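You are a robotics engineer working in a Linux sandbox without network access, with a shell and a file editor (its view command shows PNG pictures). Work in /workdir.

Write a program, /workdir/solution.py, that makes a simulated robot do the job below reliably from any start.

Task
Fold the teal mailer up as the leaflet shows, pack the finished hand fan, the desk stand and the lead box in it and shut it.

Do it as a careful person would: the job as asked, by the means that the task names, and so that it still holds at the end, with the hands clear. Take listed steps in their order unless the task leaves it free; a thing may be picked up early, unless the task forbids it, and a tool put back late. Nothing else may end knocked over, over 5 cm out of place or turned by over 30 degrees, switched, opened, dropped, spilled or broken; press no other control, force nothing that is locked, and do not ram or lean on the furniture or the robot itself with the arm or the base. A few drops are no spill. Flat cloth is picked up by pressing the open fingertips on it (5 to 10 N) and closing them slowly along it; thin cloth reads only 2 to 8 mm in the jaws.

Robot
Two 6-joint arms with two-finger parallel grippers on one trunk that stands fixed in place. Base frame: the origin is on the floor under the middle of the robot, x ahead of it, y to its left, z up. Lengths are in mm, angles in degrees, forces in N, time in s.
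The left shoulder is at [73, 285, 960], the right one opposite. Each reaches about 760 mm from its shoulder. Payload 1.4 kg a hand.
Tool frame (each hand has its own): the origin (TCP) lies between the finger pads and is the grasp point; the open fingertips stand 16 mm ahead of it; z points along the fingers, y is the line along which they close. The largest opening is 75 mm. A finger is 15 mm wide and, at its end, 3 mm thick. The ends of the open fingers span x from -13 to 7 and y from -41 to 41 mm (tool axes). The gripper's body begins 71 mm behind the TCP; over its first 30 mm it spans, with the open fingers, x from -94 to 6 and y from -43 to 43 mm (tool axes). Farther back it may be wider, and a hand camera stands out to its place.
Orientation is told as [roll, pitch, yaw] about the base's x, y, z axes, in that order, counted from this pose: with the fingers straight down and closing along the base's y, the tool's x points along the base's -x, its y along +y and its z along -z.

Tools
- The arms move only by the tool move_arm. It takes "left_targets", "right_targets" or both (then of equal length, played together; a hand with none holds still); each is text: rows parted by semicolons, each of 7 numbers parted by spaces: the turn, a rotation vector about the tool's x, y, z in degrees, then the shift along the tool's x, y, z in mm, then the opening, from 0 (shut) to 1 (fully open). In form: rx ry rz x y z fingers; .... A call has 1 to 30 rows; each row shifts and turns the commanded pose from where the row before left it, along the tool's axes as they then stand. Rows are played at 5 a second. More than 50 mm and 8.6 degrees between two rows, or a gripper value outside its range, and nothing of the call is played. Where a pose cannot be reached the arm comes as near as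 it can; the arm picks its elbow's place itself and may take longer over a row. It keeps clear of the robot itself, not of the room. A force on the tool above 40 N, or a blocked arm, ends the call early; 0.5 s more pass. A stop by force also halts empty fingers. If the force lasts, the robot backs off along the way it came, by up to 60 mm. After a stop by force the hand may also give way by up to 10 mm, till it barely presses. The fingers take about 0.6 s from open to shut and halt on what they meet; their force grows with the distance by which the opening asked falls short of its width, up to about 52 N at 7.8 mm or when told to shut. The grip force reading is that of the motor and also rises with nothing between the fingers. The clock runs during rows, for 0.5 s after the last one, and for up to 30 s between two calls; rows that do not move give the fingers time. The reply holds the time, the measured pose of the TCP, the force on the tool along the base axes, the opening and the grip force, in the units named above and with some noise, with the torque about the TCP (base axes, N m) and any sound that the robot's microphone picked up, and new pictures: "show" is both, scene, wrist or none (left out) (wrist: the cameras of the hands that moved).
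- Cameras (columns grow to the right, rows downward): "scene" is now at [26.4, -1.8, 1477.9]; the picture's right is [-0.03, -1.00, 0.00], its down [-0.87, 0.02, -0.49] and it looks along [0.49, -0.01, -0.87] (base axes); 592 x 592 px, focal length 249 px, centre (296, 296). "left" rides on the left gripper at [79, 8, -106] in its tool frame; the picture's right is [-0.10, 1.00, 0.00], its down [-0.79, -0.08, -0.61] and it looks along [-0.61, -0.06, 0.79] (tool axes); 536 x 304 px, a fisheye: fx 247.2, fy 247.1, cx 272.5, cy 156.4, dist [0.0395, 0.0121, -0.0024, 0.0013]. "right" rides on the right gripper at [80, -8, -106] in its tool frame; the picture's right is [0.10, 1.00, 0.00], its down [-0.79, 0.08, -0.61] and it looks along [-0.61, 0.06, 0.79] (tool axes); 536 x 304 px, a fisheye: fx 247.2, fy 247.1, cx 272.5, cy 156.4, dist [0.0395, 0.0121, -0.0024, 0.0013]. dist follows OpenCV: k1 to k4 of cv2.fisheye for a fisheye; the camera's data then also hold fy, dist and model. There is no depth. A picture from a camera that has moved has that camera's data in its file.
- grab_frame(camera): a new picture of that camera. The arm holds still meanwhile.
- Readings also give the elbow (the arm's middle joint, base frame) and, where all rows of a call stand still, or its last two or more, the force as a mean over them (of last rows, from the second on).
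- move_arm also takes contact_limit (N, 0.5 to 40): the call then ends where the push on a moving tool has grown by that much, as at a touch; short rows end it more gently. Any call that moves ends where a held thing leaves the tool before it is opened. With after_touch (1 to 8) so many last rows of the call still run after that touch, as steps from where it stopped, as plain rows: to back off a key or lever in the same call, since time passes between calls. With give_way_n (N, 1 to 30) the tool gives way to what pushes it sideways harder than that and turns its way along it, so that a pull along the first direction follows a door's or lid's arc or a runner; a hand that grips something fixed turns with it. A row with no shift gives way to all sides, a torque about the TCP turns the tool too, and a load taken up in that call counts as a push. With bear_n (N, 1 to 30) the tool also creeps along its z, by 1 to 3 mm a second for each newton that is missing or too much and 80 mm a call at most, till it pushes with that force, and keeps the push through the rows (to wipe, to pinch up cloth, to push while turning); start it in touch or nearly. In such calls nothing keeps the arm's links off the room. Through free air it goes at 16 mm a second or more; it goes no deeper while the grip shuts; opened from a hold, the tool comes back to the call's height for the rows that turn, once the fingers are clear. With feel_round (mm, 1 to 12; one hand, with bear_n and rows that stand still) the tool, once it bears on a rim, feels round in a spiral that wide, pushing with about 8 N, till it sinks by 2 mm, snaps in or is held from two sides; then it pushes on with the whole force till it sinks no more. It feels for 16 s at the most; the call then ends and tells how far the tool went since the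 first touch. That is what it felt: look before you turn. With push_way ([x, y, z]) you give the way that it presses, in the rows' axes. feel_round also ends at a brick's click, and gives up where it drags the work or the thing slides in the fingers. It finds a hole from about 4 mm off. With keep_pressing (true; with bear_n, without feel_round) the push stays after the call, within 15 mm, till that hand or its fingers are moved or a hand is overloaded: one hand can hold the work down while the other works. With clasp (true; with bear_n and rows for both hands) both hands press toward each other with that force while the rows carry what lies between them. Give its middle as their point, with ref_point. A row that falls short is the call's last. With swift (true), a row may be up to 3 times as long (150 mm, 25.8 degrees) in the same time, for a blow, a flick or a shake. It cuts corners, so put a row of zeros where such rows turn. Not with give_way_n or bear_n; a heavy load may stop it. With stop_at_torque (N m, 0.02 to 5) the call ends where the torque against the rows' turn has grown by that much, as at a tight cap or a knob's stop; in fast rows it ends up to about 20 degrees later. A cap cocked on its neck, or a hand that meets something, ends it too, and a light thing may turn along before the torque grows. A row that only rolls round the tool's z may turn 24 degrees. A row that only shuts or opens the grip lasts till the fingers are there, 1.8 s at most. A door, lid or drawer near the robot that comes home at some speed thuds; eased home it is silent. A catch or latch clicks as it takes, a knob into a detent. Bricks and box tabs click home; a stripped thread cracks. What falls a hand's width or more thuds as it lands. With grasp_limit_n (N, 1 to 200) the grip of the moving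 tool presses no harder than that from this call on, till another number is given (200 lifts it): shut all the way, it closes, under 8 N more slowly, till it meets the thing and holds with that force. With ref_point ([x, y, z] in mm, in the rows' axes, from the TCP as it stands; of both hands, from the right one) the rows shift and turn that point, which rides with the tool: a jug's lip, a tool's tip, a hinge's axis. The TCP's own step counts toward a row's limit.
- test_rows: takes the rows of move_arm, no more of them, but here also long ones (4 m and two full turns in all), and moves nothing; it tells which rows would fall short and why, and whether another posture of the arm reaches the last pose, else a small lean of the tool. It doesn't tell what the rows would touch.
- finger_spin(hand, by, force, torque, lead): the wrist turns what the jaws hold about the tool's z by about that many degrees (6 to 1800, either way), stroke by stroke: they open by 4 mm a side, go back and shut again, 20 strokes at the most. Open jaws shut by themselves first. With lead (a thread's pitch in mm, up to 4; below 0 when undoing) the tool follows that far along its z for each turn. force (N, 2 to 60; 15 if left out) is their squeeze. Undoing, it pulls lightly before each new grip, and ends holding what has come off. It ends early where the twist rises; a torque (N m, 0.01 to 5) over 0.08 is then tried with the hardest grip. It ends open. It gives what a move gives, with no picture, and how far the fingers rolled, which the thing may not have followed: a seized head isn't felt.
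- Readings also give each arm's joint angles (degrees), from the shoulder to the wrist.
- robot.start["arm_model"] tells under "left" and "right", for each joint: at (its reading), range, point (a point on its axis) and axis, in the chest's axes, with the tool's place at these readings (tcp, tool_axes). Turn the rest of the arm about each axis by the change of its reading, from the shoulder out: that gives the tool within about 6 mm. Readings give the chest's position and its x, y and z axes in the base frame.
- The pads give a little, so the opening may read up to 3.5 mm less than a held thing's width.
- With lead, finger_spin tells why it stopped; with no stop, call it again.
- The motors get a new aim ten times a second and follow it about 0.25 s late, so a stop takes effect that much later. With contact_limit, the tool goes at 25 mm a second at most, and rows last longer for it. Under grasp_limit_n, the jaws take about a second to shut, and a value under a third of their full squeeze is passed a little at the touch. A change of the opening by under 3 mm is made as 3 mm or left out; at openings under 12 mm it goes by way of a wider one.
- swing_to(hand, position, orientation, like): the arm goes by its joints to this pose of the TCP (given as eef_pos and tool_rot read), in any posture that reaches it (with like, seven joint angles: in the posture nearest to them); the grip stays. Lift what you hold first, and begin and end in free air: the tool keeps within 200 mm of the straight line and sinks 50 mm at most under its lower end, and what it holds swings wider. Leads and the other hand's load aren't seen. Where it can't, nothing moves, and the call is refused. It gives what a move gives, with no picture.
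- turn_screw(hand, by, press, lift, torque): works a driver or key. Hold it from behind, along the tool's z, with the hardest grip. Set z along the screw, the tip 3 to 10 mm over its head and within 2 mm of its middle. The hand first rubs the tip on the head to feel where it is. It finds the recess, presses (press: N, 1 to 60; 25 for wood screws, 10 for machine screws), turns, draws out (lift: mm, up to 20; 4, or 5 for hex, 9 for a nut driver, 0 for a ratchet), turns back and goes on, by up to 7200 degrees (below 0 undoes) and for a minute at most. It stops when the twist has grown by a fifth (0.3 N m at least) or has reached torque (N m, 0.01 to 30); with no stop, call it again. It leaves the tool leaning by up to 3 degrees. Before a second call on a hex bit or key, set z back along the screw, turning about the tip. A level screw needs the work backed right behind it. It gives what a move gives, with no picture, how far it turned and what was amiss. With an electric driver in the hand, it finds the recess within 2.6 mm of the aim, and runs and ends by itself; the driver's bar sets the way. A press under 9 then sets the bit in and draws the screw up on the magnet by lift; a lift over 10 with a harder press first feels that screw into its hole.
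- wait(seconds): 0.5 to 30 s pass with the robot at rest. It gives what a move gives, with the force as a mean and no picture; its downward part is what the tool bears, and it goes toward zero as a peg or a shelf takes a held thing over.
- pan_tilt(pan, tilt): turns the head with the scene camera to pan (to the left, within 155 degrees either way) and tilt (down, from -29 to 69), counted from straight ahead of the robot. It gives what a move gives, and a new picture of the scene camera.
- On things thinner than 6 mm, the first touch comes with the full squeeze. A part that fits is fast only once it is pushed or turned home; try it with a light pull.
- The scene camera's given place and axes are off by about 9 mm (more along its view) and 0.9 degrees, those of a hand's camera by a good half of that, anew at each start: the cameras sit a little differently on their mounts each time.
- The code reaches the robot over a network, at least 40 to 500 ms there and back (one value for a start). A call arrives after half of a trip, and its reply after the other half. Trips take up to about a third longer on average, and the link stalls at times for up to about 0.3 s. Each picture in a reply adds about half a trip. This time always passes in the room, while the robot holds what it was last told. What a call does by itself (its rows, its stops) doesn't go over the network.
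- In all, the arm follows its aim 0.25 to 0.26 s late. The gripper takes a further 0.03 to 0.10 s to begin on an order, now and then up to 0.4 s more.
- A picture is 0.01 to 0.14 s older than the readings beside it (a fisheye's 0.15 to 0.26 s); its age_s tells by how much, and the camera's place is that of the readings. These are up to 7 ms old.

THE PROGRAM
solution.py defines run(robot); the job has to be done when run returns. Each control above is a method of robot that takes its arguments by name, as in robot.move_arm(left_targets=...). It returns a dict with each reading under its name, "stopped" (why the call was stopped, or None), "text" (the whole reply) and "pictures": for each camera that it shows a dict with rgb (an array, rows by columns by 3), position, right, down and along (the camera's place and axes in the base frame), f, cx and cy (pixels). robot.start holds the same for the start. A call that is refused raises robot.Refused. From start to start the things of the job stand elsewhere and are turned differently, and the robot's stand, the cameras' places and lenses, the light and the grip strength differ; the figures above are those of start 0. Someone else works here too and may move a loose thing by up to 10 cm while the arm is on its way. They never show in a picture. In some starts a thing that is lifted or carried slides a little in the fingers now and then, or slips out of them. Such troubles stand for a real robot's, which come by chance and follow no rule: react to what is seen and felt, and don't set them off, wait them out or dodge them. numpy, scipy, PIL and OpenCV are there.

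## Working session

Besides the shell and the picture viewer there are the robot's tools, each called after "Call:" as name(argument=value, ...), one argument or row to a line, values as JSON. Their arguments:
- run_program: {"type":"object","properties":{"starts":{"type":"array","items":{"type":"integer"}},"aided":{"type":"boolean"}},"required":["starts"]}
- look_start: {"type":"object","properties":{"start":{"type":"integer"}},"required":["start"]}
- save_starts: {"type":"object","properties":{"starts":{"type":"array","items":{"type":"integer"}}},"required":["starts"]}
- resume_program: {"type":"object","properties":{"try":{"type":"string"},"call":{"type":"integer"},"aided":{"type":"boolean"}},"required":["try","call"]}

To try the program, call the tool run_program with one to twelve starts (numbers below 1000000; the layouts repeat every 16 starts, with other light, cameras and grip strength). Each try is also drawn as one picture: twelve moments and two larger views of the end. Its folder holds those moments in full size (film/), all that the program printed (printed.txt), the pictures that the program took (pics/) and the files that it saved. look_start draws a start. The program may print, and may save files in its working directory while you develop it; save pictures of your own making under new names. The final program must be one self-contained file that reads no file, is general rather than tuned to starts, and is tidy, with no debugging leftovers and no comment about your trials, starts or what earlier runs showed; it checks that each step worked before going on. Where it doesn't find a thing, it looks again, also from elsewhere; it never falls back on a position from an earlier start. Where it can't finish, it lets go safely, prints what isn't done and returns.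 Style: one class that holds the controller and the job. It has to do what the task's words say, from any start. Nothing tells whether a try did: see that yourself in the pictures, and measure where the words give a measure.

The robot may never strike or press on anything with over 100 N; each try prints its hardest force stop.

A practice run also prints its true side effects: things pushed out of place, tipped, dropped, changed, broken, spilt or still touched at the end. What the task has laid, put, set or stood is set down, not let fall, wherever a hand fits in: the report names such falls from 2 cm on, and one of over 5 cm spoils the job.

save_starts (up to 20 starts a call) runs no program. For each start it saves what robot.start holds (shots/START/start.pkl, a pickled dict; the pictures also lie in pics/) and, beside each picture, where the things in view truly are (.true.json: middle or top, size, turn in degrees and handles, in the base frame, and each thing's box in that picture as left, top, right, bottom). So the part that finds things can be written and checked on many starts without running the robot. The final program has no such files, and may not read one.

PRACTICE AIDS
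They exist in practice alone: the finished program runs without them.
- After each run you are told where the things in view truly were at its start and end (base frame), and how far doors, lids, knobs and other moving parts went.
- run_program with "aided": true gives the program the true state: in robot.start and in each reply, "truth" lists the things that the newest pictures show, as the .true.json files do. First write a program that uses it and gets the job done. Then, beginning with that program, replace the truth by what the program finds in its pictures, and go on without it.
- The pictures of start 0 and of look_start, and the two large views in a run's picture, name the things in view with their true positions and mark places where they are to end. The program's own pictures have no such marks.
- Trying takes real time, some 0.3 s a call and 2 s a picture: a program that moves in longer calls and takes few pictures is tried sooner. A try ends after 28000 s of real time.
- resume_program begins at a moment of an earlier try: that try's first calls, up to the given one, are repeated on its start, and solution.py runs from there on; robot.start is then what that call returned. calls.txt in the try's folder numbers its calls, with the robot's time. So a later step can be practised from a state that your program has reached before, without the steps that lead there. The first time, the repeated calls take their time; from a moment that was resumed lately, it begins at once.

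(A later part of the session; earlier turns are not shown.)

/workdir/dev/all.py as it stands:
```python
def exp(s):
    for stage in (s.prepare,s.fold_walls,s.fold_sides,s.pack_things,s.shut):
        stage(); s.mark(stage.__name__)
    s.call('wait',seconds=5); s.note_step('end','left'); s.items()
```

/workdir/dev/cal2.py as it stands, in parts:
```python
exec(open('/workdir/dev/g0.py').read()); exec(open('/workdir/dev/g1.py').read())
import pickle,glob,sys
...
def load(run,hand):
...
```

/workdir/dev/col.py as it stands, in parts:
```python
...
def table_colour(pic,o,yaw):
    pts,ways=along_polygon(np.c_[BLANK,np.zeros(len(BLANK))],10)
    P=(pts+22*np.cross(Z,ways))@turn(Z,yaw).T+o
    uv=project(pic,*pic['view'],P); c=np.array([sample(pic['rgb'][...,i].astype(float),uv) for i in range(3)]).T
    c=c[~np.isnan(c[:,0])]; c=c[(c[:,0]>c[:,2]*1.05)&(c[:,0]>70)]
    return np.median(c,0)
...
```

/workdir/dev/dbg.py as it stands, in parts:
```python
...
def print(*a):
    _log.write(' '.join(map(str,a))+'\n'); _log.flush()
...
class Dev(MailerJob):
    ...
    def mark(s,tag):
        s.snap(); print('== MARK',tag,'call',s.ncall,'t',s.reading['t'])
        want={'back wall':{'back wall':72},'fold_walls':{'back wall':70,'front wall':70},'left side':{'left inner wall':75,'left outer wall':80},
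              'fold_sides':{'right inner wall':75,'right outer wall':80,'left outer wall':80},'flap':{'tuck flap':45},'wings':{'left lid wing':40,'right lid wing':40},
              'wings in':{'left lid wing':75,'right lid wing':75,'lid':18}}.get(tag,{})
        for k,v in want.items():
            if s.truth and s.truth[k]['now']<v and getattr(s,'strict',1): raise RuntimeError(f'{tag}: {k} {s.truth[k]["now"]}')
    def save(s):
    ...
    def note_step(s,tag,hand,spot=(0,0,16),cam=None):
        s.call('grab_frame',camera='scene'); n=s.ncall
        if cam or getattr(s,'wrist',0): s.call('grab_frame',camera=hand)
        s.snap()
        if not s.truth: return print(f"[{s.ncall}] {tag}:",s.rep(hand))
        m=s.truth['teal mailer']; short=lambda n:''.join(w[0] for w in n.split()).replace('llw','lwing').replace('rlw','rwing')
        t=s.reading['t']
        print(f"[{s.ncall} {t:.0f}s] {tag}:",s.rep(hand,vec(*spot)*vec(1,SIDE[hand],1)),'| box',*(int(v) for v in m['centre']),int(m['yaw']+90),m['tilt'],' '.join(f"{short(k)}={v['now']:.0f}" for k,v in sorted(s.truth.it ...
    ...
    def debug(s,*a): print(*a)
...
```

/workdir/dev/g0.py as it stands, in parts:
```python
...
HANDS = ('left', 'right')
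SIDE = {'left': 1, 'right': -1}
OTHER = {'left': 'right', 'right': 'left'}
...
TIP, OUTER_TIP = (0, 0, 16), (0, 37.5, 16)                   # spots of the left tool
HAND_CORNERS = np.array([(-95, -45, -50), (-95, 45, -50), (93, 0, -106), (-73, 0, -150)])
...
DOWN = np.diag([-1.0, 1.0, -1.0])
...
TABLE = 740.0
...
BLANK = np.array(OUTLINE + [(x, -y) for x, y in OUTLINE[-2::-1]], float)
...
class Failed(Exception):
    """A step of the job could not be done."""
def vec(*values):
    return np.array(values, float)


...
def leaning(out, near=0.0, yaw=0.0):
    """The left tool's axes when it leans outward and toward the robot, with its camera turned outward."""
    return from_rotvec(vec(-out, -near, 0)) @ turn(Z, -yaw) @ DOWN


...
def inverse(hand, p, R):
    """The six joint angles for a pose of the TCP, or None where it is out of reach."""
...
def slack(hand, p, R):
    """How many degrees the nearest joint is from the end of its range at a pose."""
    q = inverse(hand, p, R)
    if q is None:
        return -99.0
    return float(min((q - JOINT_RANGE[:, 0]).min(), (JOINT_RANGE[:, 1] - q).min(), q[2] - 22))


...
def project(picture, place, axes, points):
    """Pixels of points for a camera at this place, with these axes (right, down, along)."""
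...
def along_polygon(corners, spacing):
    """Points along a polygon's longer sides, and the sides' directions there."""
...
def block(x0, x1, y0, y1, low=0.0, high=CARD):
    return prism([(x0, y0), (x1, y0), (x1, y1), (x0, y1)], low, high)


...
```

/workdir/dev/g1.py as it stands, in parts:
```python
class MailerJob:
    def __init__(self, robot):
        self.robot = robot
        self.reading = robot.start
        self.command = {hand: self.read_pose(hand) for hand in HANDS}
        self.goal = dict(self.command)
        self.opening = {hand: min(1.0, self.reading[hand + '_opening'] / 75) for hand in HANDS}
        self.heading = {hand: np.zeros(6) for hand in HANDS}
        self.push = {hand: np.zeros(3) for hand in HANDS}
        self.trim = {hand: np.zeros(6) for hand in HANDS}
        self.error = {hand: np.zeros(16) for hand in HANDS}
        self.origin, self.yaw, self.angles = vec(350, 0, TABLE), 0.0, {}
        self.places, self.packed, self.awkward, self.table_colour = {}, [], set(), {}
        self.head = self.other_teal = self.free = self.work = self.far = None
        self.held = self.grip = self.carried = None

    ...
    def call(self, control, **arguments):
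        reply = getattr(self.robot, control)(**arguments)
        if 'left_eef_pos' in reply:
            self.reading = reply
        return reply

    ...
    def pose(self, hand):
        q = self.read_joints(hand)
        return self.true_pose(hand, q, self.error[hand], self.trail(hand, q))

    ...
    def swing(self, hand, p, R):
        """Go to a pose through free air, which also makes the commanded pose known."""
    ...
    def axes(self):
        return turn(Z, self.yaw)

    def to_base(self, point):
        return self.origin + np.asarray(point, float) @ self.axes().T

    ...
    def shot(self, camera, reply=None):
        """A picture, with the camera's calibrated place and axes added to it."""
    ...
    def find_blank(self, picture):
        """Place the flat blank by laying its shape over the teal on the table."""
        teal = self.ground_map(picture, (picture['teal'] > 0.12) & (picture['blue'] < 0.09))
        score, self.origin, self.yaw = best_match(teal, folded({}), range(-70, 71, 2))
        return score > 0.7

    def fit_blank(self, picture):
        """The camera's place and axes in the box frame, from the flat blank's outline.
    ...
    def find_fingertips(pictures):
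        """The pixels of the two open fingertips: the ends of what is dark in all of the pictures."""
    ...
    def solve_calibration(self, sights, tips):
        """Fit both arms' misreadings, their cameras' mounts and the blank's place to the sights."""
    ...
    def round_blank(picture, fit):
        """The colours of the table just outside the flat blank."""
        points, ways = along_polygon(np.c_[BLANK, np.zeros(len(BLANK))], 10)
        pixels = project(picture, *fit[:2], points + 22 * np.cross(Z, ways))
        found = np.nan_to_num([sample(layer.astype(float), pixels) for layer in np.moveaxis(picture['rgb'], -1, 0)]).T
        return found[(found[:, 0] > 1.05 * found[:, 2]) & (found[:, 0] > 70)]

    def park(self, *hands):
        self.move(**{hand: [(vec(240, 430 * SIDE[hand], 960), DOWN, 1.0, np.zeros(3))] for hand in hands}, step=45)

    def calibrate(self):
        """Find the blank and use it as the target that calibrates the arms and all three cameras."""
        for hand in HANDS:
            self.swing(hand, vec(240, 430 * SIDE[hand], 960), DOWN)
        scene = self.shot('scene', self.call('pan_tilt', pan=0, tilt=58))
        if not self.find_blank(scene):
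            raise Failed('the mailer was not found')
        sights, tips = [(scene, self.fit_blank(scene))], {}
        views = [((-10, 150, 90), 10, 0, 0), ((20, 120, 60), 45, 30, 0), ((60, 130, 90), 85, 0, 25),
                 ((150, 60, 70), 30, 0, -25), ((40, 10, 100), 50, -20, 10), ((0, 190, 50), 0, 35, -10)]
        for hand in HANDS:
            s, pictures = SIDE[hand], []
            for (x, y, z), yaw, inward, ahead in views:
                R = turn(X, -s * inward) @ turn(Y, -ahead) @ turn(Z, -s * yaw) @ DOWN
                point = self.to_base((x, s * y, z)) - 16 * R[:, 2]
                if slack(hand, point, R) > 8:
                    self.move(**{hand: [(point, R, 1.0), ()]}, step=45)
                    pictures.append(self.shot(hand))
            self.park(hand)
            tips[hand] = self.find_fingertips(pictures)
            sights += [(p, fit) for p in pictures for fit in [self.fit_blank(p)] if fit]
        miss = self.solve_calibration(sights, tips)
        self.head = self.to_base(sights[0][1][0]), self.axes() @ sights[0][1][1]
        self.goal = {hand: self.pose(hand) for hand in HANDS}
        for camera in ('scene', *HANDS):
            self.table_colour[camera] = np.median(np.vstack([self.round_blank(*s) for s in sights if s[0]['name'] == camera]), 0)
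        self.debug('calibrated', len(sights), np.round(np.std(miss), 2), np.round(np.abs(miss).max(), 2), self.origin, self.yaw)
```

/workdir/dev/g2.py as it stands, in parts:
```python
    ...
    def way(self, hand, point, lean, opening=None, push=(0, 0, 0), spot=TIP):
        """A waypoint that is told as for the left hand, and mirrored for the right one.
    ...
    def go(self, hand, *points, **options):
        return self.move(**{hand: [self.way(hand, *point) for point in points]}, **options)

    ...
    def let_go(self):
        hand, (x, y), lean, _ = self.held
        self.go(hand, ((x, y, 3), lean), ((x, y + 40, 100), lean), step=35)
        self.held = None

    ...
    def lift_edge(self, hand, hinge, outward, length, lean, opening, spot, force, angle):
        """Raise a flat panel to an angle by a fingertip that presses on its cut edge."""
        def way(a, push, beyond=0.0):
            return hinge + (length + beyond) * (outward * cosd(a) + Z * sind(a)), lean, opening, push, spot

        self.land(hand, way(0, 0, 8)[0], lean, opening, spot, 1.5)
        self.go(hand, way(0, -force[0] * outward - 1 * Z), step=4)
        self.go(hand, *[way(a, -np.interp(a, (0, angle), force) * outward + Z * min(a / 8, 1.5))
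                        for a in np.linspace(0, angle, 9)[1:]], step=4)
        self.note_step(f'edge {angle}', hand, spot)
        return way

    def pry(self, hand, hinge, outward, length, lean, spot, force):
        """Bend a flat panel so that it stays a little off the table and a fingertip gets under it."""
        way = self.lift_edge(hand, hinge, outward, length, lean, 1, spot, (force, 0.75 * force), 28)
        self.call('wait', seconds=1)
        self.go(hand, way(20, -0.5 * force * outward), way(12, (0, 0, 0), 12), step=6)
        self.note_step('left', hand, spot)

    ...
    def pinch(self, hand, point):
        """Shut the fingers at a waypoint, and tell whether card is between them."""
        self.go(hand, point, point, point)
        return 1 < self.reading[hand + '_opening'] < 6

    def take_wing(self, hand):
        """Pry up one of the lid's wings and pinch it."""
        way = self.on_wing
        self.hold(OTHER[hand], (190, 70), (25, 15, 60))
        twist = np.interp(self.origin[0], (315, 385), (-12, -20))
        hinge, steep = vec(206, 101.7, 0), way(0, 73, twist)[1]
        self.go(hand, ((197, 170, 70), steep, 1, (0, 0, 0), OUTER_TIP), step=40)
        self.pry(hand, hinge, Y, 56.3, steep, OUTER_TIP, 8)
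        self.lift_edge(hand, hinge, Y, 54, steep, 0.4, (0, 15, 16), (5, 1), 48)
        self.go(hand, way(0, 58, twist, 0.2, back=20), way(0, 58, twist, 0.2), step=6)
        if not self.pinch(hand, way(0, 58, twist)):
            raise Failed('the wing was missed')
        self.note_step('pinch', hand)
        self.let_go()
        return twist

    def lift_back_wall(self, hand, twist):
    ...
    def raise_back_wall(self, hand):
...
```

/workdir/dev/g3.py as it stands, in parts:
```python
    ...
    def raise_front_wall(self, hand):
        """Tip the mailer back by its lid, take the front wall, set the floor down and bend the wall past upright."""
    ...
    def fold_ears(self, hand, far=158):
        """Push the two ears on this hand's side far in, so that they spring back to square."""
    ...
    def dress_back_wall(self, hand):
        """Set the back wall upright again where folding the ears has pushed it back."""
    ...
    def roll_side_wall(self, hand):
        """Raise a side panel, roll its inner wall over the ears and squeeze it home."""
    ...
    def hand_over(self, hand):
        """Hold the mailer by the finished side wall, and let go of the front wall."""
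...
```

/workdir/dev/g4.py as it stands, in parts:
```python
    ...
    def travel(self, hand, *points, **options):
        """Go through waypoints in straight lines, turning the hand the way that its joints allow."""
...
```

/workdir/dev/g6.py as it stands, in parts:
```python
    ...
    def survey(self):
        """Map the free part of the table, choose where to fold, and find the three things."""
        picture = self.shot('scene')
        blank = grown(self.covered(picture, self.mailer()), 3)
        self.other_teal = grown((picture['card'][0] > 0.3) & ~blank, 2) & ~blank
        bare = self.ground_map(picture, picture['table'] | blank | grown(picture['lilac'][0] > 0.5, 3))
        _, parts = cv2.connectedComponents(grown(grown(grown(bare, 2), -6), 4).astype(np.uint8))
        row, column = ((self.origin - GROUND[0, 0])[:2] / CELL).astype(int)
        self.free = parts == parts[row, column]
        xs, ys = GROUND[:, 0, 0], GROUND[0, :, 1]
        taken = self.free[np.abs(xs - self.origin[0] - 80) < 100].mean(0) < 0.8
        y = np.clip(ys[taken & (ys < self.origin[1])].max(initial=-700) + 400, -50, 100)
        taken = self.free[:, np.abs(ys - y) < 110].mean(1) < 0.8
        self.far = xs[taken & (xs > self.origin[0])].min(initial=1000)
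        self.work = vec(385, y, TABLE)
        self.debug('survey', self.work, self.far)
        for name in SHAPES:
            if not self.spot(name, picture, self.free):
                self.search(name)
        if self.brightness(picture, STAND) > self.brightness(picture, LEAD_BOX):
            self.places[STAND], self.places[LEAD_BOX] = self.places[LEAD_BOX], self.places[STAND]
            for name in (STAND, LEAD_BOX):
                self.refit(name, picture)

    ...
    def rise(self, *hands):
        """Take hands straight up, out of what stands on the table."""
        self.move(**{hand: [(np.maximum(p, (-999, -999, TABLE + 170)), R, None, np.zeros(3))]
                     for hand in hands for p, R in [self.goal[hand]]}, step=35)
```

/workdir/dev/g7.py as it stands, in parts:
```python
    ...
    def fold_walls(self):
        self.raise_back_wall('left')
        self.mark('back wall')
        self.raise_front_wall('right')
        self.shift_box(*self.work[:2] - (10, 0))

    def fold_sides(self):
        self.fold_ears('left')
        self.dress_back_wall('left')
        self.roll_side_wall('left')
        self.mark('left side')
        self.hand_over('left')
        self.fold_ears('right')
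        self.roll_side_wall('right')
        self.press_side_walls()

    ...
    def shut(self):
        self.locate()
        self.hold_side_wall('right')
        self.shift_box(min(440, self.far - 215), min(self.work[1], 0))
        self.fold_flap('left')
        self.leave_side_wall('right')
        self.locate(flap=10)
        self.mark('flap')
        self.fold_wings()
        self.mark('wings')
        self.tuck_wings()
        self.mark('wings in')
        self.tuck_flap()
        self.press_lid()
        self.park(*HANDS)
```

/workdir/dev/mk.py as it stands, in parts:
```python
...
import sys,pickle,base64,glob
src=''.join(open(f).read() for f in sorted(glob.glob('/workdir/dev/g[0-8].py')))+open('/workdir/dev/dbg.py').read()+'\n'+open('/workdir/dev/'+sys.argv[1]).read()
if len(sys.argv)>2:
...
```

```bash
cd /workdir; cat dev/g4.py dev/g5.py
```

```text
    # ------------------------------------------------------------------ the things

    def travel(self, hand, *points, **options):
        """Go through waypoints in straight lines, turning the hand the way that its joints allow."""
        way, (p0, R0) = [], self.goal[hand]
        for p, R, *rest in points:
            q0, q1 = self.joints_for(hand, p0, R0), self.joints_for(hand, p, R)
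            if abs(q1[5] - q0[5]) > 70:
                way += [(p0 + t * (p - p0), forward(hand, q0 + t * (q1 - q0))[1], *rest) for t in (1 / 3, 2 / 3)]
            way.append((p, R, *rest))
            p0, R0 = p, R
        return self.move(**{hand: way}, **{'step': 35, **options})

    @staticmethod
    def grasp(name, flip, pitch, roll):
        """The TCP's pose in a thing's own frame; the fan's x points to the end of its handle."""
        R = turn(X, roll) @ turn(Z, 180 * flip) @ turn(Y, pitch) @ DOWN
        along = max(2, -8 + 38 * math.tan(math.radians(38 + pitch if flip else -pitch))) if name == FAN else 0
        return vec(along, 0, 7 + 22 * abs(sind(roll))) - 16 * R[:, 2], R

    def reaches(self, name, way, place, axes):
        """Whether the arm gets to a thing that lies so, with this way (flip, pitch, roll) of holding it."""
        p, R = self.grasp(name, *way)
        p, R = place + axes @ p, axes @ R
        x, _, z = (p + HAND_CORNERS @ R.T).T
        if (name, way) in self.awkward or z.min() < TABLE + 24 or (x < np.interp(z, *BODY)).any():
            return False
        return min(slack(TAKER[name], p + up * Z, R) for up in (0, 60)) > 6

    def packing_grasp(self, name, place, axes):
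        """The way to hold a thing that lies so for laying it in the box; None where the arm cannot."""
        pitch = 0 if name == FAN else -20
        return next((way for way in ((0, pitch, 0), (1, pitch, 0)) if self.reaches(name, way, place, axes)), None)

    def take(self, name, way):
        """Pick a thing up; where that fails, its place is known anew."""
        def above(back, up=0):
            (place, axes), (p, R) = self.places[name], self.grasp(name, *way)
            return place + axes @ (p - back * R[:, 2] + up * Z), axes @ R

        def stayed(limit):
            place, axes = self.places[name]
            return (self.refit(name, self.shot(hand)) and np.linalg.norm(self.places[name][0] - place) < limit
                    and np.linalg.norm(to_rotvec(self.places[name][1] @ axes.T)) < limit)

        hand, opening, hover = TAKER[name], (WIDTH[name] + 28) / 75, above(60, 20)
        reply = self.travel(hand, (*hover, 1.0, np.zeros(3)), hover)
        if not reply['stopped'] and stayed(25):
            p, R = above(0)
            reply = self.move(**{hand: [(*above(45, 5), opening), (p, R)]}, step=10, contact_limit=12)
            if not reply['stopped'] and stayed(11):
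                self.settle(hand)
                self.move(**{hand: [(p, R, 0)] * 5}, grasp_limit_n=SQUEEZE[name])
                self.note_step('shut', hand)
                self.carried = name, *way
                if self.holds(name) and self.bear(name, (p + LIFT * Z, R), step=12):
                    return True
                self.carried = None
                self.move(**{hand: [(p, R, opening)] * 3})
            self.move(**{hand: [hover]}, step=20)
        if 'out of reach' in reply['text']:
            self.awkward.add((name, way))
        self.search(name)
        return False

    def holds(self, name):
        return -6 < self.reading[TAKER[name] + '_opening'] - WIDTH[name] < 8

    def bear(self, name, *points, **options):
        """Carry a thing through waypoints; tells whether it is still in the hand."""
        reply = self.travel(TAKER[name], *points, **options)
        return self.holds(name) and 'left the tool' not in (reply['stopped'] or '')

    def in_the_way(self, name):
        """The map of where a thing would hinder the mailer or the hands that slide and fold it."""
        if 'left_inner' in self.angles:
            return grown(footprint(self.mailer()), 16)
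        swept = placed(folded({}), self.work, np.eye(3))
        for t in np.linspace(0, 1, 7):
            swept += placed(folded({}), self.origin + t * (self.flat_place() - self.origin), turn(Z, self.yaw * (1 - t)))
        hands = [block(-400, 85, -430, 430), block(0, 300, 0, 245)] if name == FAN else [block(-400, 80, -372, 372), block(0, 300, 0, 200)]
        return footprint(placed(hands, self.work, np.eye(3))) | grown(footprint(swept), 4)

    def flat_place(self):
        """Where the blank has room while its lid still lies on the table."""
        return np.minimum(self.work, (self.far - 326, 999, TABLE))

    def parking(self, name):
        """A way to hold a thing, and a pose out of the way to which that takes it and from which it can be packed."""
        taken = grown(self.in_the_way(name), 3) | ~grown(self.free, -4) | grown(footprint(self.others(name)), 8)
        folded_up = 'left_inner' in self.angles
        best, spots = np.linalg.norm(GROUND - (450, 320 * SIDE[TAKER[name]], TABLE), axis=-1), []
        for yaw in range(-180, 180, 15):
            room = cv2.filter2D(taken.astype(np.float32), -1, stencil(SHAPES[name], yaw)) < 0.5
            far = np.where(room, best, np.inf)
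            spot = GROUND.reshape(-1, 3)[far.argmin()], turn(Z, yaw)
            way = self.packing_grasp(name, *spot)
            if room.any() and (way or not folded_up):
                spots.append((far.min() + 25 * abs(sind(yaw)) + (40 * way[0] * (name == FAN) if way else 1000), yaw, spot))
        spots = [spot for _, _, spot in sorted(spots)]
        ways = sorted(itertools.product((0, 1), range(-50, 51, 5), range(-25, 26, 5)),
                      key=lambda way: 12 * way[0] * (name == FAN) + abs(way[1] + 5) + 1.5 * abs(way[2]))
        return next(((way, spot) for way in ways if self.reaches(name, way, *self.places[name])
                     for spot in spots if self.reaches(name, way, *spot)), None)

    def set_aside(self, name):
        """Move a thing out of the way, turned so that it is easy to take from there; tells whether there was room."""
        plan = self.parking(name)
        if plan is None:
            return False
        hand, (way, (place, axes)) = TAKER[name], plan
        self.debug('aside', name, way, self.places[name][0], place, round(to_rotvec(axes)[2]))
        if not self.take(name, way):
            return True
        p, R = self.grasp(name, *way)
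        p, R = place + axes @ p, axes @ R
        arrived = self.bear(name, (p + LIFT * Z, R), step=28)
        arrived = arrived and self.bear(name, (p + 12 * Z, R), step=12) and self.bear(name, (p - Z, R, 0, -1.5 * Z), step=5)
        self.carried, self.places[name] = None, (place, axes)
        if arrived:
            self.move(**{hand: [(p, R, (WIDTH[name] + 28) / 75, np.zeros(3))] * 3 + [(p - 60 * R[:, 2] + 20 * Z, R, 1), ()]}, step=20)
        if not (arrived and self.refit(name, self.shot(hand))):
            self.search(name)
        self.note_step('aside', hand)
        return True

    def clear_room(self):
        """Set aside the things that lie where the mailer is to be folded."""
        for _ in range(12):
            names = [name for name in SHAPES if (footprint(self.thing(name)) & self.in_the_way(name)).sum() > 3]
            if not names:
                return
            if not any(self.set_aside(name) for name in names):
                break
        raise Failed('there is no room to fold the mailer')

    def carrying(self, point, axes, opening=0.0, push=(0, 0, 0)):
        """The waypoint that has the carried thing at this pose of the box frame."""
        p, R = self.grasp(*self.carried)
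        return self.at(point + axes @ p, axes @ R, opening, push, (0, 0, 0))

    def lay_small(self, name, y):
        """Lay a small thing along the back wall; the hand leans to keep clear of the lid."""
        hand, way = TAKER[name], self.carrying
        level = turn(Z, 90 + 180 * self.carried[1])
        tilted = turn(Y, -28) @ level
        if not self.bear(name, way(vec(-10, -270, 45), level), way(vec(-15, -190, 90), turn(Y, -15) @ level),
                         way(vec(-10, y, 90), tilted), way(vec(14, y, 60), tilted)):
            return False
        self.settle(hand)
        self.note_step('over', hand, cam=1)
        self.items()
        self.bear(name, way(vec(39, y, 26), tilted), step=12)
        self.bear(name, way(vec(41, y, 12), tilted, push=-1.5 * Z), step=5)
        self.note_step('down', hand, cam=1)
        opening = (WIDTH[name] + 9) / 75
        away = [way(vec(x, y, z), tilted, opening) for x, z in ((41, 13), (41, 13), (41, 13), (30, 40), (-5, 100))]
        self.carried = None
        self.move(**{hand: away}, step=16)
        self.places[name] = self.to_base((41, y, 0)), self.axes() @ level
        return True

    def lay_fan(self):
        """Lay the fan along the front wall."""
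        hand, way = TAKER[FAN], self.carrying
        level = turn(Z, -90 + 180 * self.carried[1])
        if not self.bear(FAN, way(vec(-12, 310, 45), level), way(vec(-12, 240, 92), level), way(vec(-10, 0, 90), level)):
            return False
        self.settle(hand)
        self.note_step('over', hand, cam=1)
        self.items()
        self.bear(FAN, way(vec(-10, 0, 48), level), way(vec(-17, 0, 40), level), way(vec(-17, 0, 16), level), step=10)
        self.bear(FAN, way(vec(-17, 0, 3), level, push=-2 * Z), step=5)
        self.note_step('down', hand, cam=1)
        away = [way(vec(x, 0, z), level, 0.6) for x, z in ((-17, 4), (-17, 4), (-17, 4), (-15, 40), (-15, 100))]
        self.carried = None
        self.move(**{hand: away}, step=16)
        self.places[FAN] = self.to_base((-17, 0, 0)), self.axes() @ level
        return True

    def pack(self, name, y=0):
        """Take a thing and lay it in the box."""
        for _ in range(8):
            way = self.packing_grasp(name, *self.places[name])
            if way is None:
                if not self.set_aside(name):
                    break
            elif self.take(name, way):
                self.locate()
                if self.lay_fan() if name == FAN else self.lay_small(name, y):
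                    self.note_step('away', TAKER[name], cam=1)
                    self.go(TAKER[name], ((-20, 280, 130), (0, 10, 70)), step=35)
                    self.items()
                    self.packed.append(name)
                    return
                self.carried = None
                self.search(name)
        raise Failed(f'the {name} could not be packed')

    # ------------------------------------------------------------------ shutting

    @staticmethod
    def on_lid(lid, point):
        """A point of the lid's frame (from its crease outward, left, inward) in the box frame."""
        return vec(64.5, 0, 66.5) + turn(Y, -90 - lid) @ point

    def hold_side_wall(self, hand):
        """Pinch a finished side wall from above."""
        lean = (0, 25, 0)
        self.go(hand, ((-55, 200, 130), lean, 0.4), ((-48, 112, 95), lean, 0.4), step=35)
        self.go(hand, ((-40, 112, 72), lean, 0.4), ((-30, 111, 40), lean, 0.4), step=14)
        self.go(hand, *[((-30, 110, 40), lean, 0)] * 3, grasp_limit_n=200)
        self.note_grip(hand, hinged=False)
        self.note_step('side wall', hand)

    def leave_side_wall(self, hand):
        lean = (0, 25, 0)
        self.relax(hand)
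        self.go(hand, *[((-30, 111, 40), lean, 0.35)] * 2, ((-50, 112, 100), lean, 0.35), ((-50, 200, 130), lean), step=18)

    def fold_flap(self, hand):
        """Pinch the tuck flap from its side and fold it in, while the lid leans back."""
        def way(lid, flap, opening=0.0, force=0.0, back=0.0):
            R = turn(Z, -8) @ turn(X, -90) @ DOWN
            point = vec(124.7, 0, 0) + turn(Y, -flap) @ (vec(24, 58, 0) - back * R[:, 2])
            return self.on_lid(lid, point), turn(Y, -90 - lid - flap) @ R, opening, force * vec(cosd(lid), 0, sind(lid))

        self.go(hand, ((45, 260, 215), (60, 10, 10), 0.6), way(1, 0, 0.6, back=70), step=35)
        self.go(hand, way(1, 0, 0.6), step=14)
        self.go(hand, *[way(1, 0)] * 3, grasp_limit_n=200)
        self.note_step('flap', hand)
        for part in (((-3, 20), (-6, 40), (-10, 60)), ((-14, 80), (-18, 100), (-22, 118))):
            self.go(hand, *[way(lid, flap, force=2 + flap / 35) for lid, flap in part], step=14)
            self.note_step(f'flap {part[-1]}', hand)
        self.call('wait', seconds=4)
        self.note_step('held', hand)
        self.go(hand, way(-8, 90, force=2), way(0, 68), way(0, 64, 0.45), way(0, 64, 0.45), way(0, 64, 0.45, back=75), step=16)
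        self.angles.update(flap=67)
        self.note_step('released', hand)

    def at_wing(self, lid, wing, hand, opening=0.0, force=0.0, down=0.0, back=0.0, off=0.0, twist=21):
        R = turn(X, hand) @ turn(Z, -twist) @ turn(X, -90) @ DOWN
        point = vec(80, 101.7, 0) + turn(X, wing) @ vec(0, 33, -1.5 - off) - back * R[:, 2]
        T = turn(Y, -90 - lid)
        push = force * T @ turn(X, wing) @ Z - down * Z
        return self.on_lid(lid, point), turn(Y, -90 - 0.2 * lid) @ R, opening, push, (0, 37.5 * opening + 1, 16)

    def fold_wings(self):
        """Fold both wings in a pinch, and push them on past square with the outer fingers."""
        way = self.at_wing
        self.both(((0, 270, 170), (45, 10, 20), 0.7), way(1, 2, 2, 0.7, back=50, off=25), step=35)
        self.both(way(1, 2, 2, 0.7, off=25), step=14)
        self.both(*[way(1, 2, 2)] * 3, grasp_limit_n=200)
        self.two('wings')
        self.both(*[way(lid, a, a, down=1.5) for lid, a in ((1, 20), (2, 40), (3, 55), (4, 68))], step=14)
        self.both(*[way(5 + 8 * t, 70 + 28 * t, 68 - 30 * t, 0.1 + 0.5 * t, 3 + 4 * t, 1.5) for t in np.linspace(0, 0.5, 5)], step=10)
        self.call('wait', seconds=3)
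        self.two('held')
        self.both(way(2, 60, 45, 0.6, off=10), way(2, 45, 35, 0.6, off=25, back=45), step=14)
        self.both(((10, 250, 200), (45, 10, 30), 0.7), step=30)
        self.angles.update(left_wing=57, right_wing=57)
        self.locate(left_wing=12, right_wing=12, lid=6)

    def astride(self, lid, wing, width=55, force=0.0, press=0.0, out=0.0, lean=15):
        """The waypoint of a hand that has one finger on a wing and the other on the back of the lid."""
        R = turn(X, -lean) @ turn(Z, -45) @ np.column_stack([X, Z, -Y])
        point = vec(88, 101.7 + out, 0) + turn(X, wing) @ vec(0, 33, -1.5)
        T = turn(Y, -90 - lid)
        return self.on_lid(lid, point), T @ R, width / 75, T @ vec(0, -force, press), (5, width / 2 + 1, 16)

    def tuck_wings(self):
        """Hold both wings in and draw the lid down till they are caught inside the side walls."""
        way = self.astride
        self.both(way(2, 65, out=45), step=30)
        self.both(way(2, 65, force=1), way(2, 80, force=3), way(2, 98, force=5, lean=18), step=8)
        self.two('in')
        self.both(way(8, 98, 42, 5, 1, lean=20), way(20, 98, 40, 5, 2, lean=22), step=8)
        self.two('20')
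        self.both(way(32, 98, 40, 5, 2, lean=25), way(42, 98, 40, 5, 2.5, lean=25), step=8)
        self.two('42')
        self.both(way(56, 110, 40, 2, 2, lean=25), way(66, 110, 40, 2, 2.5, lean=25), step=8)
        self.call('wait', seconds=3)
        self.two('66')
        self.both(way(50, 100, 52, lean=25), way(42, 70, 55, out=35, lean=25), step=12)
        self.both(((-10, 230, 190), (20, 10, 80), 0.8), step=30)
        self.angles.update(left_wing=86, right_wing=86, lid=30)
        self.origin = self.to_base((-20, 0, 0))
        self.locate(left_wing=8, right_wing=8, lid=10, flap=10)

    def on_flap(self, lid, along, width, force=0.0, press=0.0):
        """The waypoint of a hand that has one finger on the tuck flap and the other on the back of the lid."""
        push = turn(Y, -90 - lid) @ (-force * unit((along, 0, 18)) + press * Z)
        return self.way('left', self.on_lid(lid, vec(along, 0, 36)), leaning(5, lid - 45, 90), width / 75, push,
                        (0, -width / 2 - 1, 16))

    def tuck_flap(self):
        """Bend the flap in till it passes the front wall, while the other hand backs the box, and press the lid home."""
        def backstop(force):
            return self.way('right', (73, 15, 40), lean, 0, (-force, 0, 0))

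        way, lean, force = self.on_flap, (48, -4, 25), 5
        behind = [self.way('right', point, lean, 0) for point in ((90, 170, 110), (100, 25, 48))]
        self.move(left=[way(20, 150, 54)], right=behind, step=30)
        self.move(left=[way(30, 150, 54), way(42, 150, 54, press=1)], right=[backstop(0), backstop(0.5)], step=9)
        self.note_step('A', 'left')
        self.move(left=[way(43, 130, 54, 2, 1), way(45, 107, 52, force, 1.5)], right=[backstop(1.5), backstop(2.5)], step=8)
        for lid in (47, 50, 52, 54):
            x, _, z = self.where('left', (0, -27, 16)) - self.on_lid(0, (0, 0, 0))
            excess = math.hypot(x, z) - 113
            self.note_step(f'rho {excess:.0f} force {force:.1f}', 'left')
            if abs(excess) < 2 and lid > 50:
                break
            force = np.clip(force + 0.3 * excess, 2, 13)
            self.move(left=[way(lid, 107, 52, force, 1.5)], step=8)
        self.move(left=[way(62, 107, 52, force, 2)], step=8)
        self.note_step('62', 'left')
        self.move(left=[way(70, 107, 52, force, 2)], step=8)
        self.note_step('70', 'left', cam=1)
        self.move(left=[way(73, 120, 58, 1, 2), way(73, 130, 62, 0, 1)], right=[backstop(0)], step=8)
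        self.move(left=[way(66, 137, 62), way(50, 140, 62)], step=12)
        self.move(left=[self.way('left', (-35, 200, 170), (15, 0, 30), 0)], right=behind[::-1], step=25)
        self.angles.update(lid=66, flap=100)
        self.locate(lid=15, flap=15)
        self.note_step('off', 'left')

    def press_lid(self):
        lean = (15, 0, 30)
        self.go('left', ((-30, 10, 140), lean, 0), step=25)
        self.go('left', ((-25, 0, 110), lean), ((-30, 0, 68), lean, 0, (0, 0, -3)), step=8)
        self.note_step('pressed 3', 'left')
        self.go('left', ((-30, 0, 68), lean, 0, (0, 0, -9)), step=8)
        self.call('wait', seconds=5)
        self.note_step('pressed 9', 'left')
        self.go('left', ((-30, 0, 100), lean), ((-40, 200, 150), lean), step=20)
        self.angles.update(lid=90, flap=90)
```

```bash
cd /workdir; python3 - <<'E'
def sub(f,a,b,n=1):
    t=open(f).read(); assert a in t,(f,a); open(f,'w').write(t.replace(a,b) if n==0 else t.replace(a,b,n))
t=open('dev/g1.py').read()
a=t.index("    def calibrate(self):")
t=t[:a]+'''    def view_poses(self, hand, count=8):
        """Poses, as unlike each other as can be, from which a hand's camera sees most of the flat blank."""
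        picture, mirror, poses = self.shot(hand), vec(1, SIDE[hand], 1), []
        outline = self.to_base(along_polygon(np.c_[BLANK, np.zeros(len(BLANK))], 12)[0])
        for x, y, *lean in itertools.product((350, 440, 530), (40, 220), (0, 30, 60), (-15, 10, 35), (-30, 20, 70)):
            R = leaning(*lean) * mirror * mirror[:, None]
            p = vec(x, y, TABLE + 125) * mirror
            pixels = project(picture, p + R @ picture['mount'][0], R @ picture['mount'][1], outline)
            if (slack(hand, p, R) > 12 and ((p + HAND_CORNERS @ R.T).min(0) > (215, -999, TABLE + 80)).all()
                    and ((pixels > 10) & (pixels < (526, 294))).all(1).mean() > 0.5):
                poses.append((inverse(hand, p, R) * (2, 2, 1.5, 1, 1, 0.6), p, R))
        chosen = poses[len(poses) // 2:][:1]
        while len(chosen) < min(count, len(poses)):
            chosen.append(max(poses, key=lambda pose: min(np.linalg.norm(pose[0] - other[0]) for other in chosen)))
        return [pose[1:] for pose in sorted(chosen, key=lambda pose: pose[0][5])]

    def calibrate(self):
        """Find the blank and use it as the target that calibrates the arms and all three cameras."""
        for hand in HANDS:
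            self.swing(hand, vec(240, 430 * SIDE[hand], 960), DOWN)
        scene = self.shot('scene', self.call('pan_tilt', pan=0, tilt=58))
        if not self.find_blank(scene):
            raise Failed('the mailer was not found')
        sights, tips = [(scene, self.fit_blank(scene))], {}
        for hand in HANDS:
            pictures = []
            for p, R in self.view_poses(hand):
                self.travel(hand, (p, R, 1.0), (p, R), step=45)
                pictures.append(self.shot(hand))
            self.rise(hand)
            self.park(hand)
            tips[hand] = self.find_fingertips(pictures)
            sights += [(p, fit) for p in pictures for fit in [self.fit_blank(p)] if fit]
        miss = self.solve_calibration(sights, tips)
        self.head = self.to_base(sights[0][1][0]), self.axes() @ sights[0][1][1]
        self.goal = {hand: self.pose(hand) for hand in HANDS}
        for camera in ('scene', *HANDS):
            self.table_colour[camera] = np.median(np.vstack([self.round_blank(*s) for s in sights if s[0]['name'] == camera]), 0)
        self.debug('calibrated', ''.join(p['name'][0] for p, _ in sights), np.round(np.std(miss), 2), np.round(np.abs(miss).max(), 2), self.origin, self.yaw)

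'''
open('dev/g1.py','w').write(t)
sub('dev/g1.py',"self.head = self.other_teal = self.free = self.work = self.far = None","self.head = self.other_teal = self.free = self.work = self.far = self.first = None")
sub('dev/g6.py',"""        y = np.clip(ys[taken & (ys < self.origin[1])].max(initial=-700) + 400, -50, 100)
""","""        y = ys[taken & (ys < self.origin[1])].max(initial=-700) + 400
        self.first, y = ('left', -45) if y < -30 else ('right', np.clip(y, 45, 100))
""")
sub('dev/g4.py',"block(0, 300, 0, 245)","block(0, 300, -245, 245)")
sub('dev/g4.py',"block(0, 300, 0, 200)","block(0, 300, -200, 200)")
sub('dev/g7.py',"""        self.raise_back_wall('left')
        self.mark('back wall')
        self.raise_front_wall('right')
""","""        self.raise_back_wall(self.first)
        self.mark('back wall')
        self.raise_front_wall(OTHER[self.first])
""")
sub('dev/g7.py',"""        self.fold_ears('left')
        self.dress_back_wall('left')
        self.roll_side_wall('left')
        self.mark('left side')
        self.hand_over('left')
        self.fold_ears('right')
        self.roll_side_wall('right')
""","""        first, second = self.first, OTHER[self.first]
        self.fold_ears(first)
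        self.dress_back_wall(first)
        self.roll_side_wall(first)
        self.mark('first side')
        self.hand_over(first)
        self.fold_ears(second)
        self.roll_side_wall(second)
""")
sub('dev/g7.py',"min(self.work[1], 0))","-25)")
sub('dev/g2.py',"""        self.go(hand, way(0, -force[0] * outward - 1 * Z), step=4)
""","""        self.go(hand, way(0, -2.5 * Z, 5), way(0, -force[0] * outward - 2.5 * Z), step=4)
""")
sub('dev/g2.py',"""        self.go(hand, ((197, 170, 70), steep, 1, (0, 0, 0), OUTER_TIP), step=40)
        self.pry(hand, hinge, Y, 56.3, steep, OUTER_TIP, 8)
        self.lift_edge(hand, hinge, Y, 54, steep, 0.4, (0, 15, 16), (5, 1), 48)
        self.go(hand, way(0, 58, twist, 0.2, back=20), way(0, 58, twist, 0.2), step=6)
        if not self.pinch(hand, way(0, 58, twist)):
            raise Failed('the wing was missed')
        self.note_step('pinch', hand)
        self.let_go()
        return twist
""","""        for force in (11, 13, 9, 14, 12):
            self.go(hand, ((197, 170, 70), steep, 1, (0, 0, 0), OUTER_TIP), step=40)
            self.pry(hand, hinge, Y, 56.3, steep, OUTER_TIP, force)
            self.lift_edge(hand, hinge, Y, 54, steep, 0.4, (0, 15, 16), (5, 1), 48)
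            self.go(hand, way(0, 58, twist, 0.2, back=20), way(0, 58, twist, 0.2), step=6)
            if self.pinch(hand, way(0, 58, twist)):
                self.note_step('pinch', hand)
                self.let_go()
                return twist
        raise Failed('the wing was missed')
""")
sub('dev/dbg.py',"""'left side':{'left inner wall':75,'left outer wall':80},""","""'first side':{f'{s.first} inner wall':75,f'{s.first} outer wall':80},""")
sub('dev/dbg.py',"""'fold_sides':{'right inner wall':75,'right outer wall':80,'left outer wall':80}""","""'fold_sides':{'right inner wall':75,'left inner wall':75,'right outer wall':80,'left outer wall':80}""")
sub('dev/dbg.py',"if s.truth and s.truth[k]['now']<v and","if s.truth and s.truth[k]['n']>s.ncall-4 and s.truth[k]['now']<v and")
E
cat dev/tk.py | head -30; cat dev/lg.sh; cat dev/mk.py
```

```text
exec(open('/workdir/dev/sim.py').read())
import time
L=pickle.load(open('/workdir/dev/layouts.pkl','rb'))
EDGE={}
class P(MailerJob):
    def __init__(s): s.awkward=set(); s.angles={}
for n in range(16):
    edge=[290,240,140,190,190,240,140,240,190,190,240,190,240,190,140,190][n]; right=-[500,345,450,350,425,395,450,400,355,355,300,400,445,300,450,450][n]
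    s=P(); s.origin=vec(*L[n]['o'],TABLE); s.yaw=L[n]['yaw']; s.far=edge+505; s.work=vec(385,np.clip(right+400,-50,100),TABLE)
    G=GROUND; s.free=(G[...,0]>edge)&(G[...,1]>right)&(G[...,1]<right+850)&((G[...,0]<s.far)|(np.abs(G[...,1]-right-425)>200))&(G[...,0]<edge+650)
    s.places={k.replace('finished ',''):(vec(*v[0][:2],TABLE),turn(Z,v[2])) for k,v in L[n]['items'].items()}
    out=f'{n} e{edge:.0f} y{s.work[1]:.0f}: '; t=time.time()
    for _ in range(6):
        names=[m for m in SHAPES if (footprint(s.thing(m))&s.in_the_way(m)).sum()>3]
        if not names: break
        for m in names:
            pl=s.parking(m)
            if pl: s.places[m]=pl[1]; out+=f'{m[:1]}{pl[0]}>{pl[1][0][:2].astype(int)}/{to_rotvec(pl[1][1])[2]:.0f} '; break
        else: out+=f'FAIL {names} '; break
    s.origin,s.yaw,s.angles=s.work,0,{f'{h}_{k}':90 for h in HANDS for k in('outer','top','inner','front_ear','back_ear')}|dict(front=90,back=90)
    for m in (STAND,LEAD_BOX,FAN):
        if not s.packing_grasp(m,*s.places[m]):
            pl=s.parking(m); out+=f'| {m[:1]}'+(f'{pl[0]}>{pl[1][0][:2].astype(int)}' if pl else 'FAIL ')
        s.places[m]=(s.origin,np.eye(3))
    print(out,round(time.time()-t,1))
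#!/bin/bash
# lg.sh RUNPREFIX [tail n] [grep pattern]
for d in /workdir/runs/$1*; do echo "#### $(basename $d)"; 
cat $d/log.txt | grep -E "${3:-.}" | tail -${2:-1000} | sed -E 's/ +/ /g; s/\[ /[/g; s/(-?[0-9]+)\.[0-9]? /\1 /g; s/(-?[0-9]+)\.[0-9]? ?\]/\1]/g; s/ r=[0-9.]+//; s/ 74[0-9] / /' | { if [ -n "$S" ]; then sed -E 's/ (fw|l[fb]e|liw|low|lwt|r[fb]e|riw|row|rwt|tab.)=[-0-9.,]*//g'; else cat; fi; } | cut -c1-${W:-190}; done
#!/usr/bin/env python3
# mk.py exp.py [run_dir call]  -> builds a development solution.py
import sys,pickle,base64,glob
src=''.join(open(f).read() for f in sorted(glob.glob('/workdir/dev/g[0-8].py')))+open('/workdir/dev/dbg.py').read()+'\n'+open('/workdir/dev/'+sys.argv[1]).read()
if len(sys.argv)>2:
    run=sorted(glob.glob(f'/workdir/runs/{sys.argv[2]}*'))[0]
    sn=pickle.load(open(run+'/rec.pkl','rb'))['snaps']; n=int(sys.argv[3]) if len(sys.argv)>3 else max(sn)
    src+='\nSTATE=%r\n'%base64.b64encode(sn[n]).decode(); print(run.split('/')[-1],'call',n)
open('/workdir/solution.py','w').write(src); compile(src,'s','exec')
```

```bash
cd /workdir; sed -i 's/np.clip(right+400,-50,100)/(-45 if right+400<-30 else np.clip(right+400,45,100))/' dev/tk.py; python3 dev/tk.py; cat > dev/tv.py <<'E'
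exec(open('/workdir/dev/sim.py').read())
L=pickle.load(open('/workdir/dev/layouts.pkl','rb')); d=pickle.load(open('/workdir/dev/sights/076_start3.pkl','rb'))
class P(MailerJob):
    def __init__(s): pass
    def shot(s,h): return next(o['pic'] for o in d['sights'] if o['pic']['name']==h)
import time
for n in range(16):
    s=P(); s.origin=vec(*L[n]['o'],TABLE); s.yaw=L[n]['yaw']; t=time.time()
    print(n,s.origin[:2],s.yaw,[(len(s.view_poses(h,200)),np.array([inverse(h,*p) for p in s.view_poses(h)]).std(0).round().tolist()) for h in HANDS])
E
python3 dev/tv.py
```

```text
0 e290 y-45: h(0, -5, -15)>[572 288]/15 d(0, -5, 0)>[ 536 -320]/15 | h(0, -10, 0)>[448 296] 1.0
1 e240 y55: h(1, -5, 0)>[536 404]/-75 d(0, -5, 0)>[ 512 -308]/0 l(0, -35, 0)>[ 620 -312]/0  1.0
2 e140 y-45: h(0, -5, 0)>[560 308]/-45 l(0, -5, 0)>[ 496 -320]/-90 | d(0, -5, 5)>[ 408 -320]| h(0, -5, 0)>[448 320] 1.3
3 e190 y50: h(0, -5, 0)>[548 392]/120 d(1, -5, 0)>[ 512 -312]/-180 l(1, -30, 0)>[ 516 -240]/-180  1.1
4 e190 y45: h(0, -10, 0)>[576 344]/0 d(0, -5, 0)>[ 448 -364]/0 l(0, 0, 20)>[ 516 -292]/0 | h(0, -10, 0)>[448 320] 1.4
5 e240 y45: h(0, -10, 0)>[576 344]/0 | d(1, -20, 15)>[ 448 -320]| h(0, -10, 0)>[448 320] 1.0
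6 e140 y-45: h(1, -5, 0)>[564 308]/-135 d(0, 15, 0)>[ 500 -320]/-90 l(0, -5, 0)>[ 516 -408]/0  1.0
7 e240 y45: h(1, -10, 0)>[576 348]/-180 l(0, -5, 0)>[ 448 -364]/0 | h(1, -10, 0)>[448 320] 1.0
8 e190 y45: h(1, -10, 0)>[548 388]/120 l(1, -15, 0)>[ 604 -320]/-180  0.7
9 e190 y45: h(0, -5, 0)>[548 388]/120 d(0, -5, 0)>[ 512 -316]/0 l(1, -20, 0)>[ 516 -244]/-180  1.0
10 e240 y100: h(1, -5, 0)>[548 440]/120 d(0, -5, 0)>[ 512 -260]/0 l(0, -30, 0)>[ 516 -188]/0  1.1
11 e190 y45: d(0, 5, 0)>[ 504 -352]/15 | h(0, -5, -25)>[448 320] 0.5
12 e240 y-45: d(1, -5, -10)>[ 624 -388]/60 | d(1, -5, -10)>[ 448 -320]| h(0, -45, -15)>[448 320] 0.6
13 e190 y100: h(0, -10, 0)>[552 444]/120 d(0, -5, 0)>[ 512 -260]/0  0.4
14 e140 y-45: h(0, -5, 0)>[560 308]/-45 d(1, -5, 0)>[ 512 -372]/-180 | h(0, -5, 0)>[448 320] 0.5
15 e190 y-45: h(0, -5, 0)>[560 308]/-45 d(0, 15, 0)>[ 604 -392]/-120 | d(0, 0, 5)>[ 448 -320]| h(0, -5, 0)>[448 320] 0.7
0 [ 402. -107.] 2.0 [(80, [15.0, 19.0, 29.0, 36.0, 32.0, 60.0]), (60, [22.0, 17.0, 27.0, 22.0, 35.0, 47.0])]
1 [417.  -3.] 25.0 [(72, [19.0, 20.0, 32.0, 41.0, 27.0, 54.0]), (79, [20.0, 18.0, 34.0, 40.0, 26.0, 54.0])]
2 [329.  -9.] 21.0 [(45, [19.0, 20.0, 29.0, 22.0, 28.0, 42.0]), (54, [19.0, 20.0, 29.0, 24.0, 30.0, 48.0])]
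3 [350.  96.] -28.0 [(51, [21.0, 21.0, 33.0, 33.0, 29.0, 47.0]), (67, [17.0, 19.0, 30.0, 39.0, 28.0, 52.0])]
4 [324.  43.] -4.0 [(42, [19.0, 17.0, 26.0, 23.0, 27.0, 54.0]), (57, [17.0, 18.0, 29.0, 29.0, 29.0, 47.0])]
5 [382.  16.] 6.0 [(64, [23.0, 21.0, 33.0, 33.0, 31.0, 46.0]), (70, [24.0, 19.0, 32.0, 28.0, 34.0, 50.0])]
6 [269. -25.] 0.0 [(42, [17.0, 19.0, 29.0, 28.0, 29.0, 35.0]), (34, [17.0, 19.0, 28.0, 20.0, 23.0, 44.0])]
7 [418.  53.] -19.0 [(71, [22.0, 18.0, 31.0, 33.0, 34.0, 49.0]), (78, [19.0, 19.0, 32.0, 37.0, 33.0, 57.0])]
8 [316.  75.] -14.0 [(40, [19.0, 17.0, 26.0, 23.0, 27.0, 54.0]), (56, [19.0, 20.0, 29.0, 25.0, 31.0, 55.0])]
9 [369.  54.] 23.0 [(55, [21.0, 19.0, 29.0, 28.0, 33.0, 41.0]), (72, [19.0, 20.0, 33.0, 38.0, 29.0, 49.0])]
10 [395. 107.] -10.0 [(56, [20.0, 17.0, 28.0, 28.0, 31.0, 50.0]), (80, [15.0, 19.0, 29.0, 36.0, 32.0, 60.0])]
11 [356. -35.] 20.0 [(59, [18.0, 18.0, 31.0, 40.0, 27.0, 54.0]), (58, [21.0, 20.0, 31.0, 28.0, 30.0, 49.0])]
12 [390. -35.] 30.0 [(66, [21.0, 19.0, 33.0, 38.0, 33.0, 60.0]), (68, [24.0, 19.0, 32.0, 28.0, 34.0, 50.0])]
13 [353. 143.] 11.0 [(37, [16.0, 21.0, 31.0, 24.0, 19.0, 47.0]), (69, [17.0, 19.0, 30.0, 39.0, 28.0, 52.0])]
14 [298. -44.] 28.0 [(43, [17.0, 18.0, 27.0, 22.0, 27.0, 46.0]), (43, [17.0, 18.0, 27.0, 22.0, 27.0, 46.0])]
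15 [362. -72.] 0.0 [(68, [20.0, 19.0, 33.0, 40.0, 27.0, 48.0]), (54, [19.0, 18.0, 26.0, 21.0, 28.0, 46.0])]
```

```bash
cd /workdir
python3 dev/mk.py all.py
```

```text
(no output)
```

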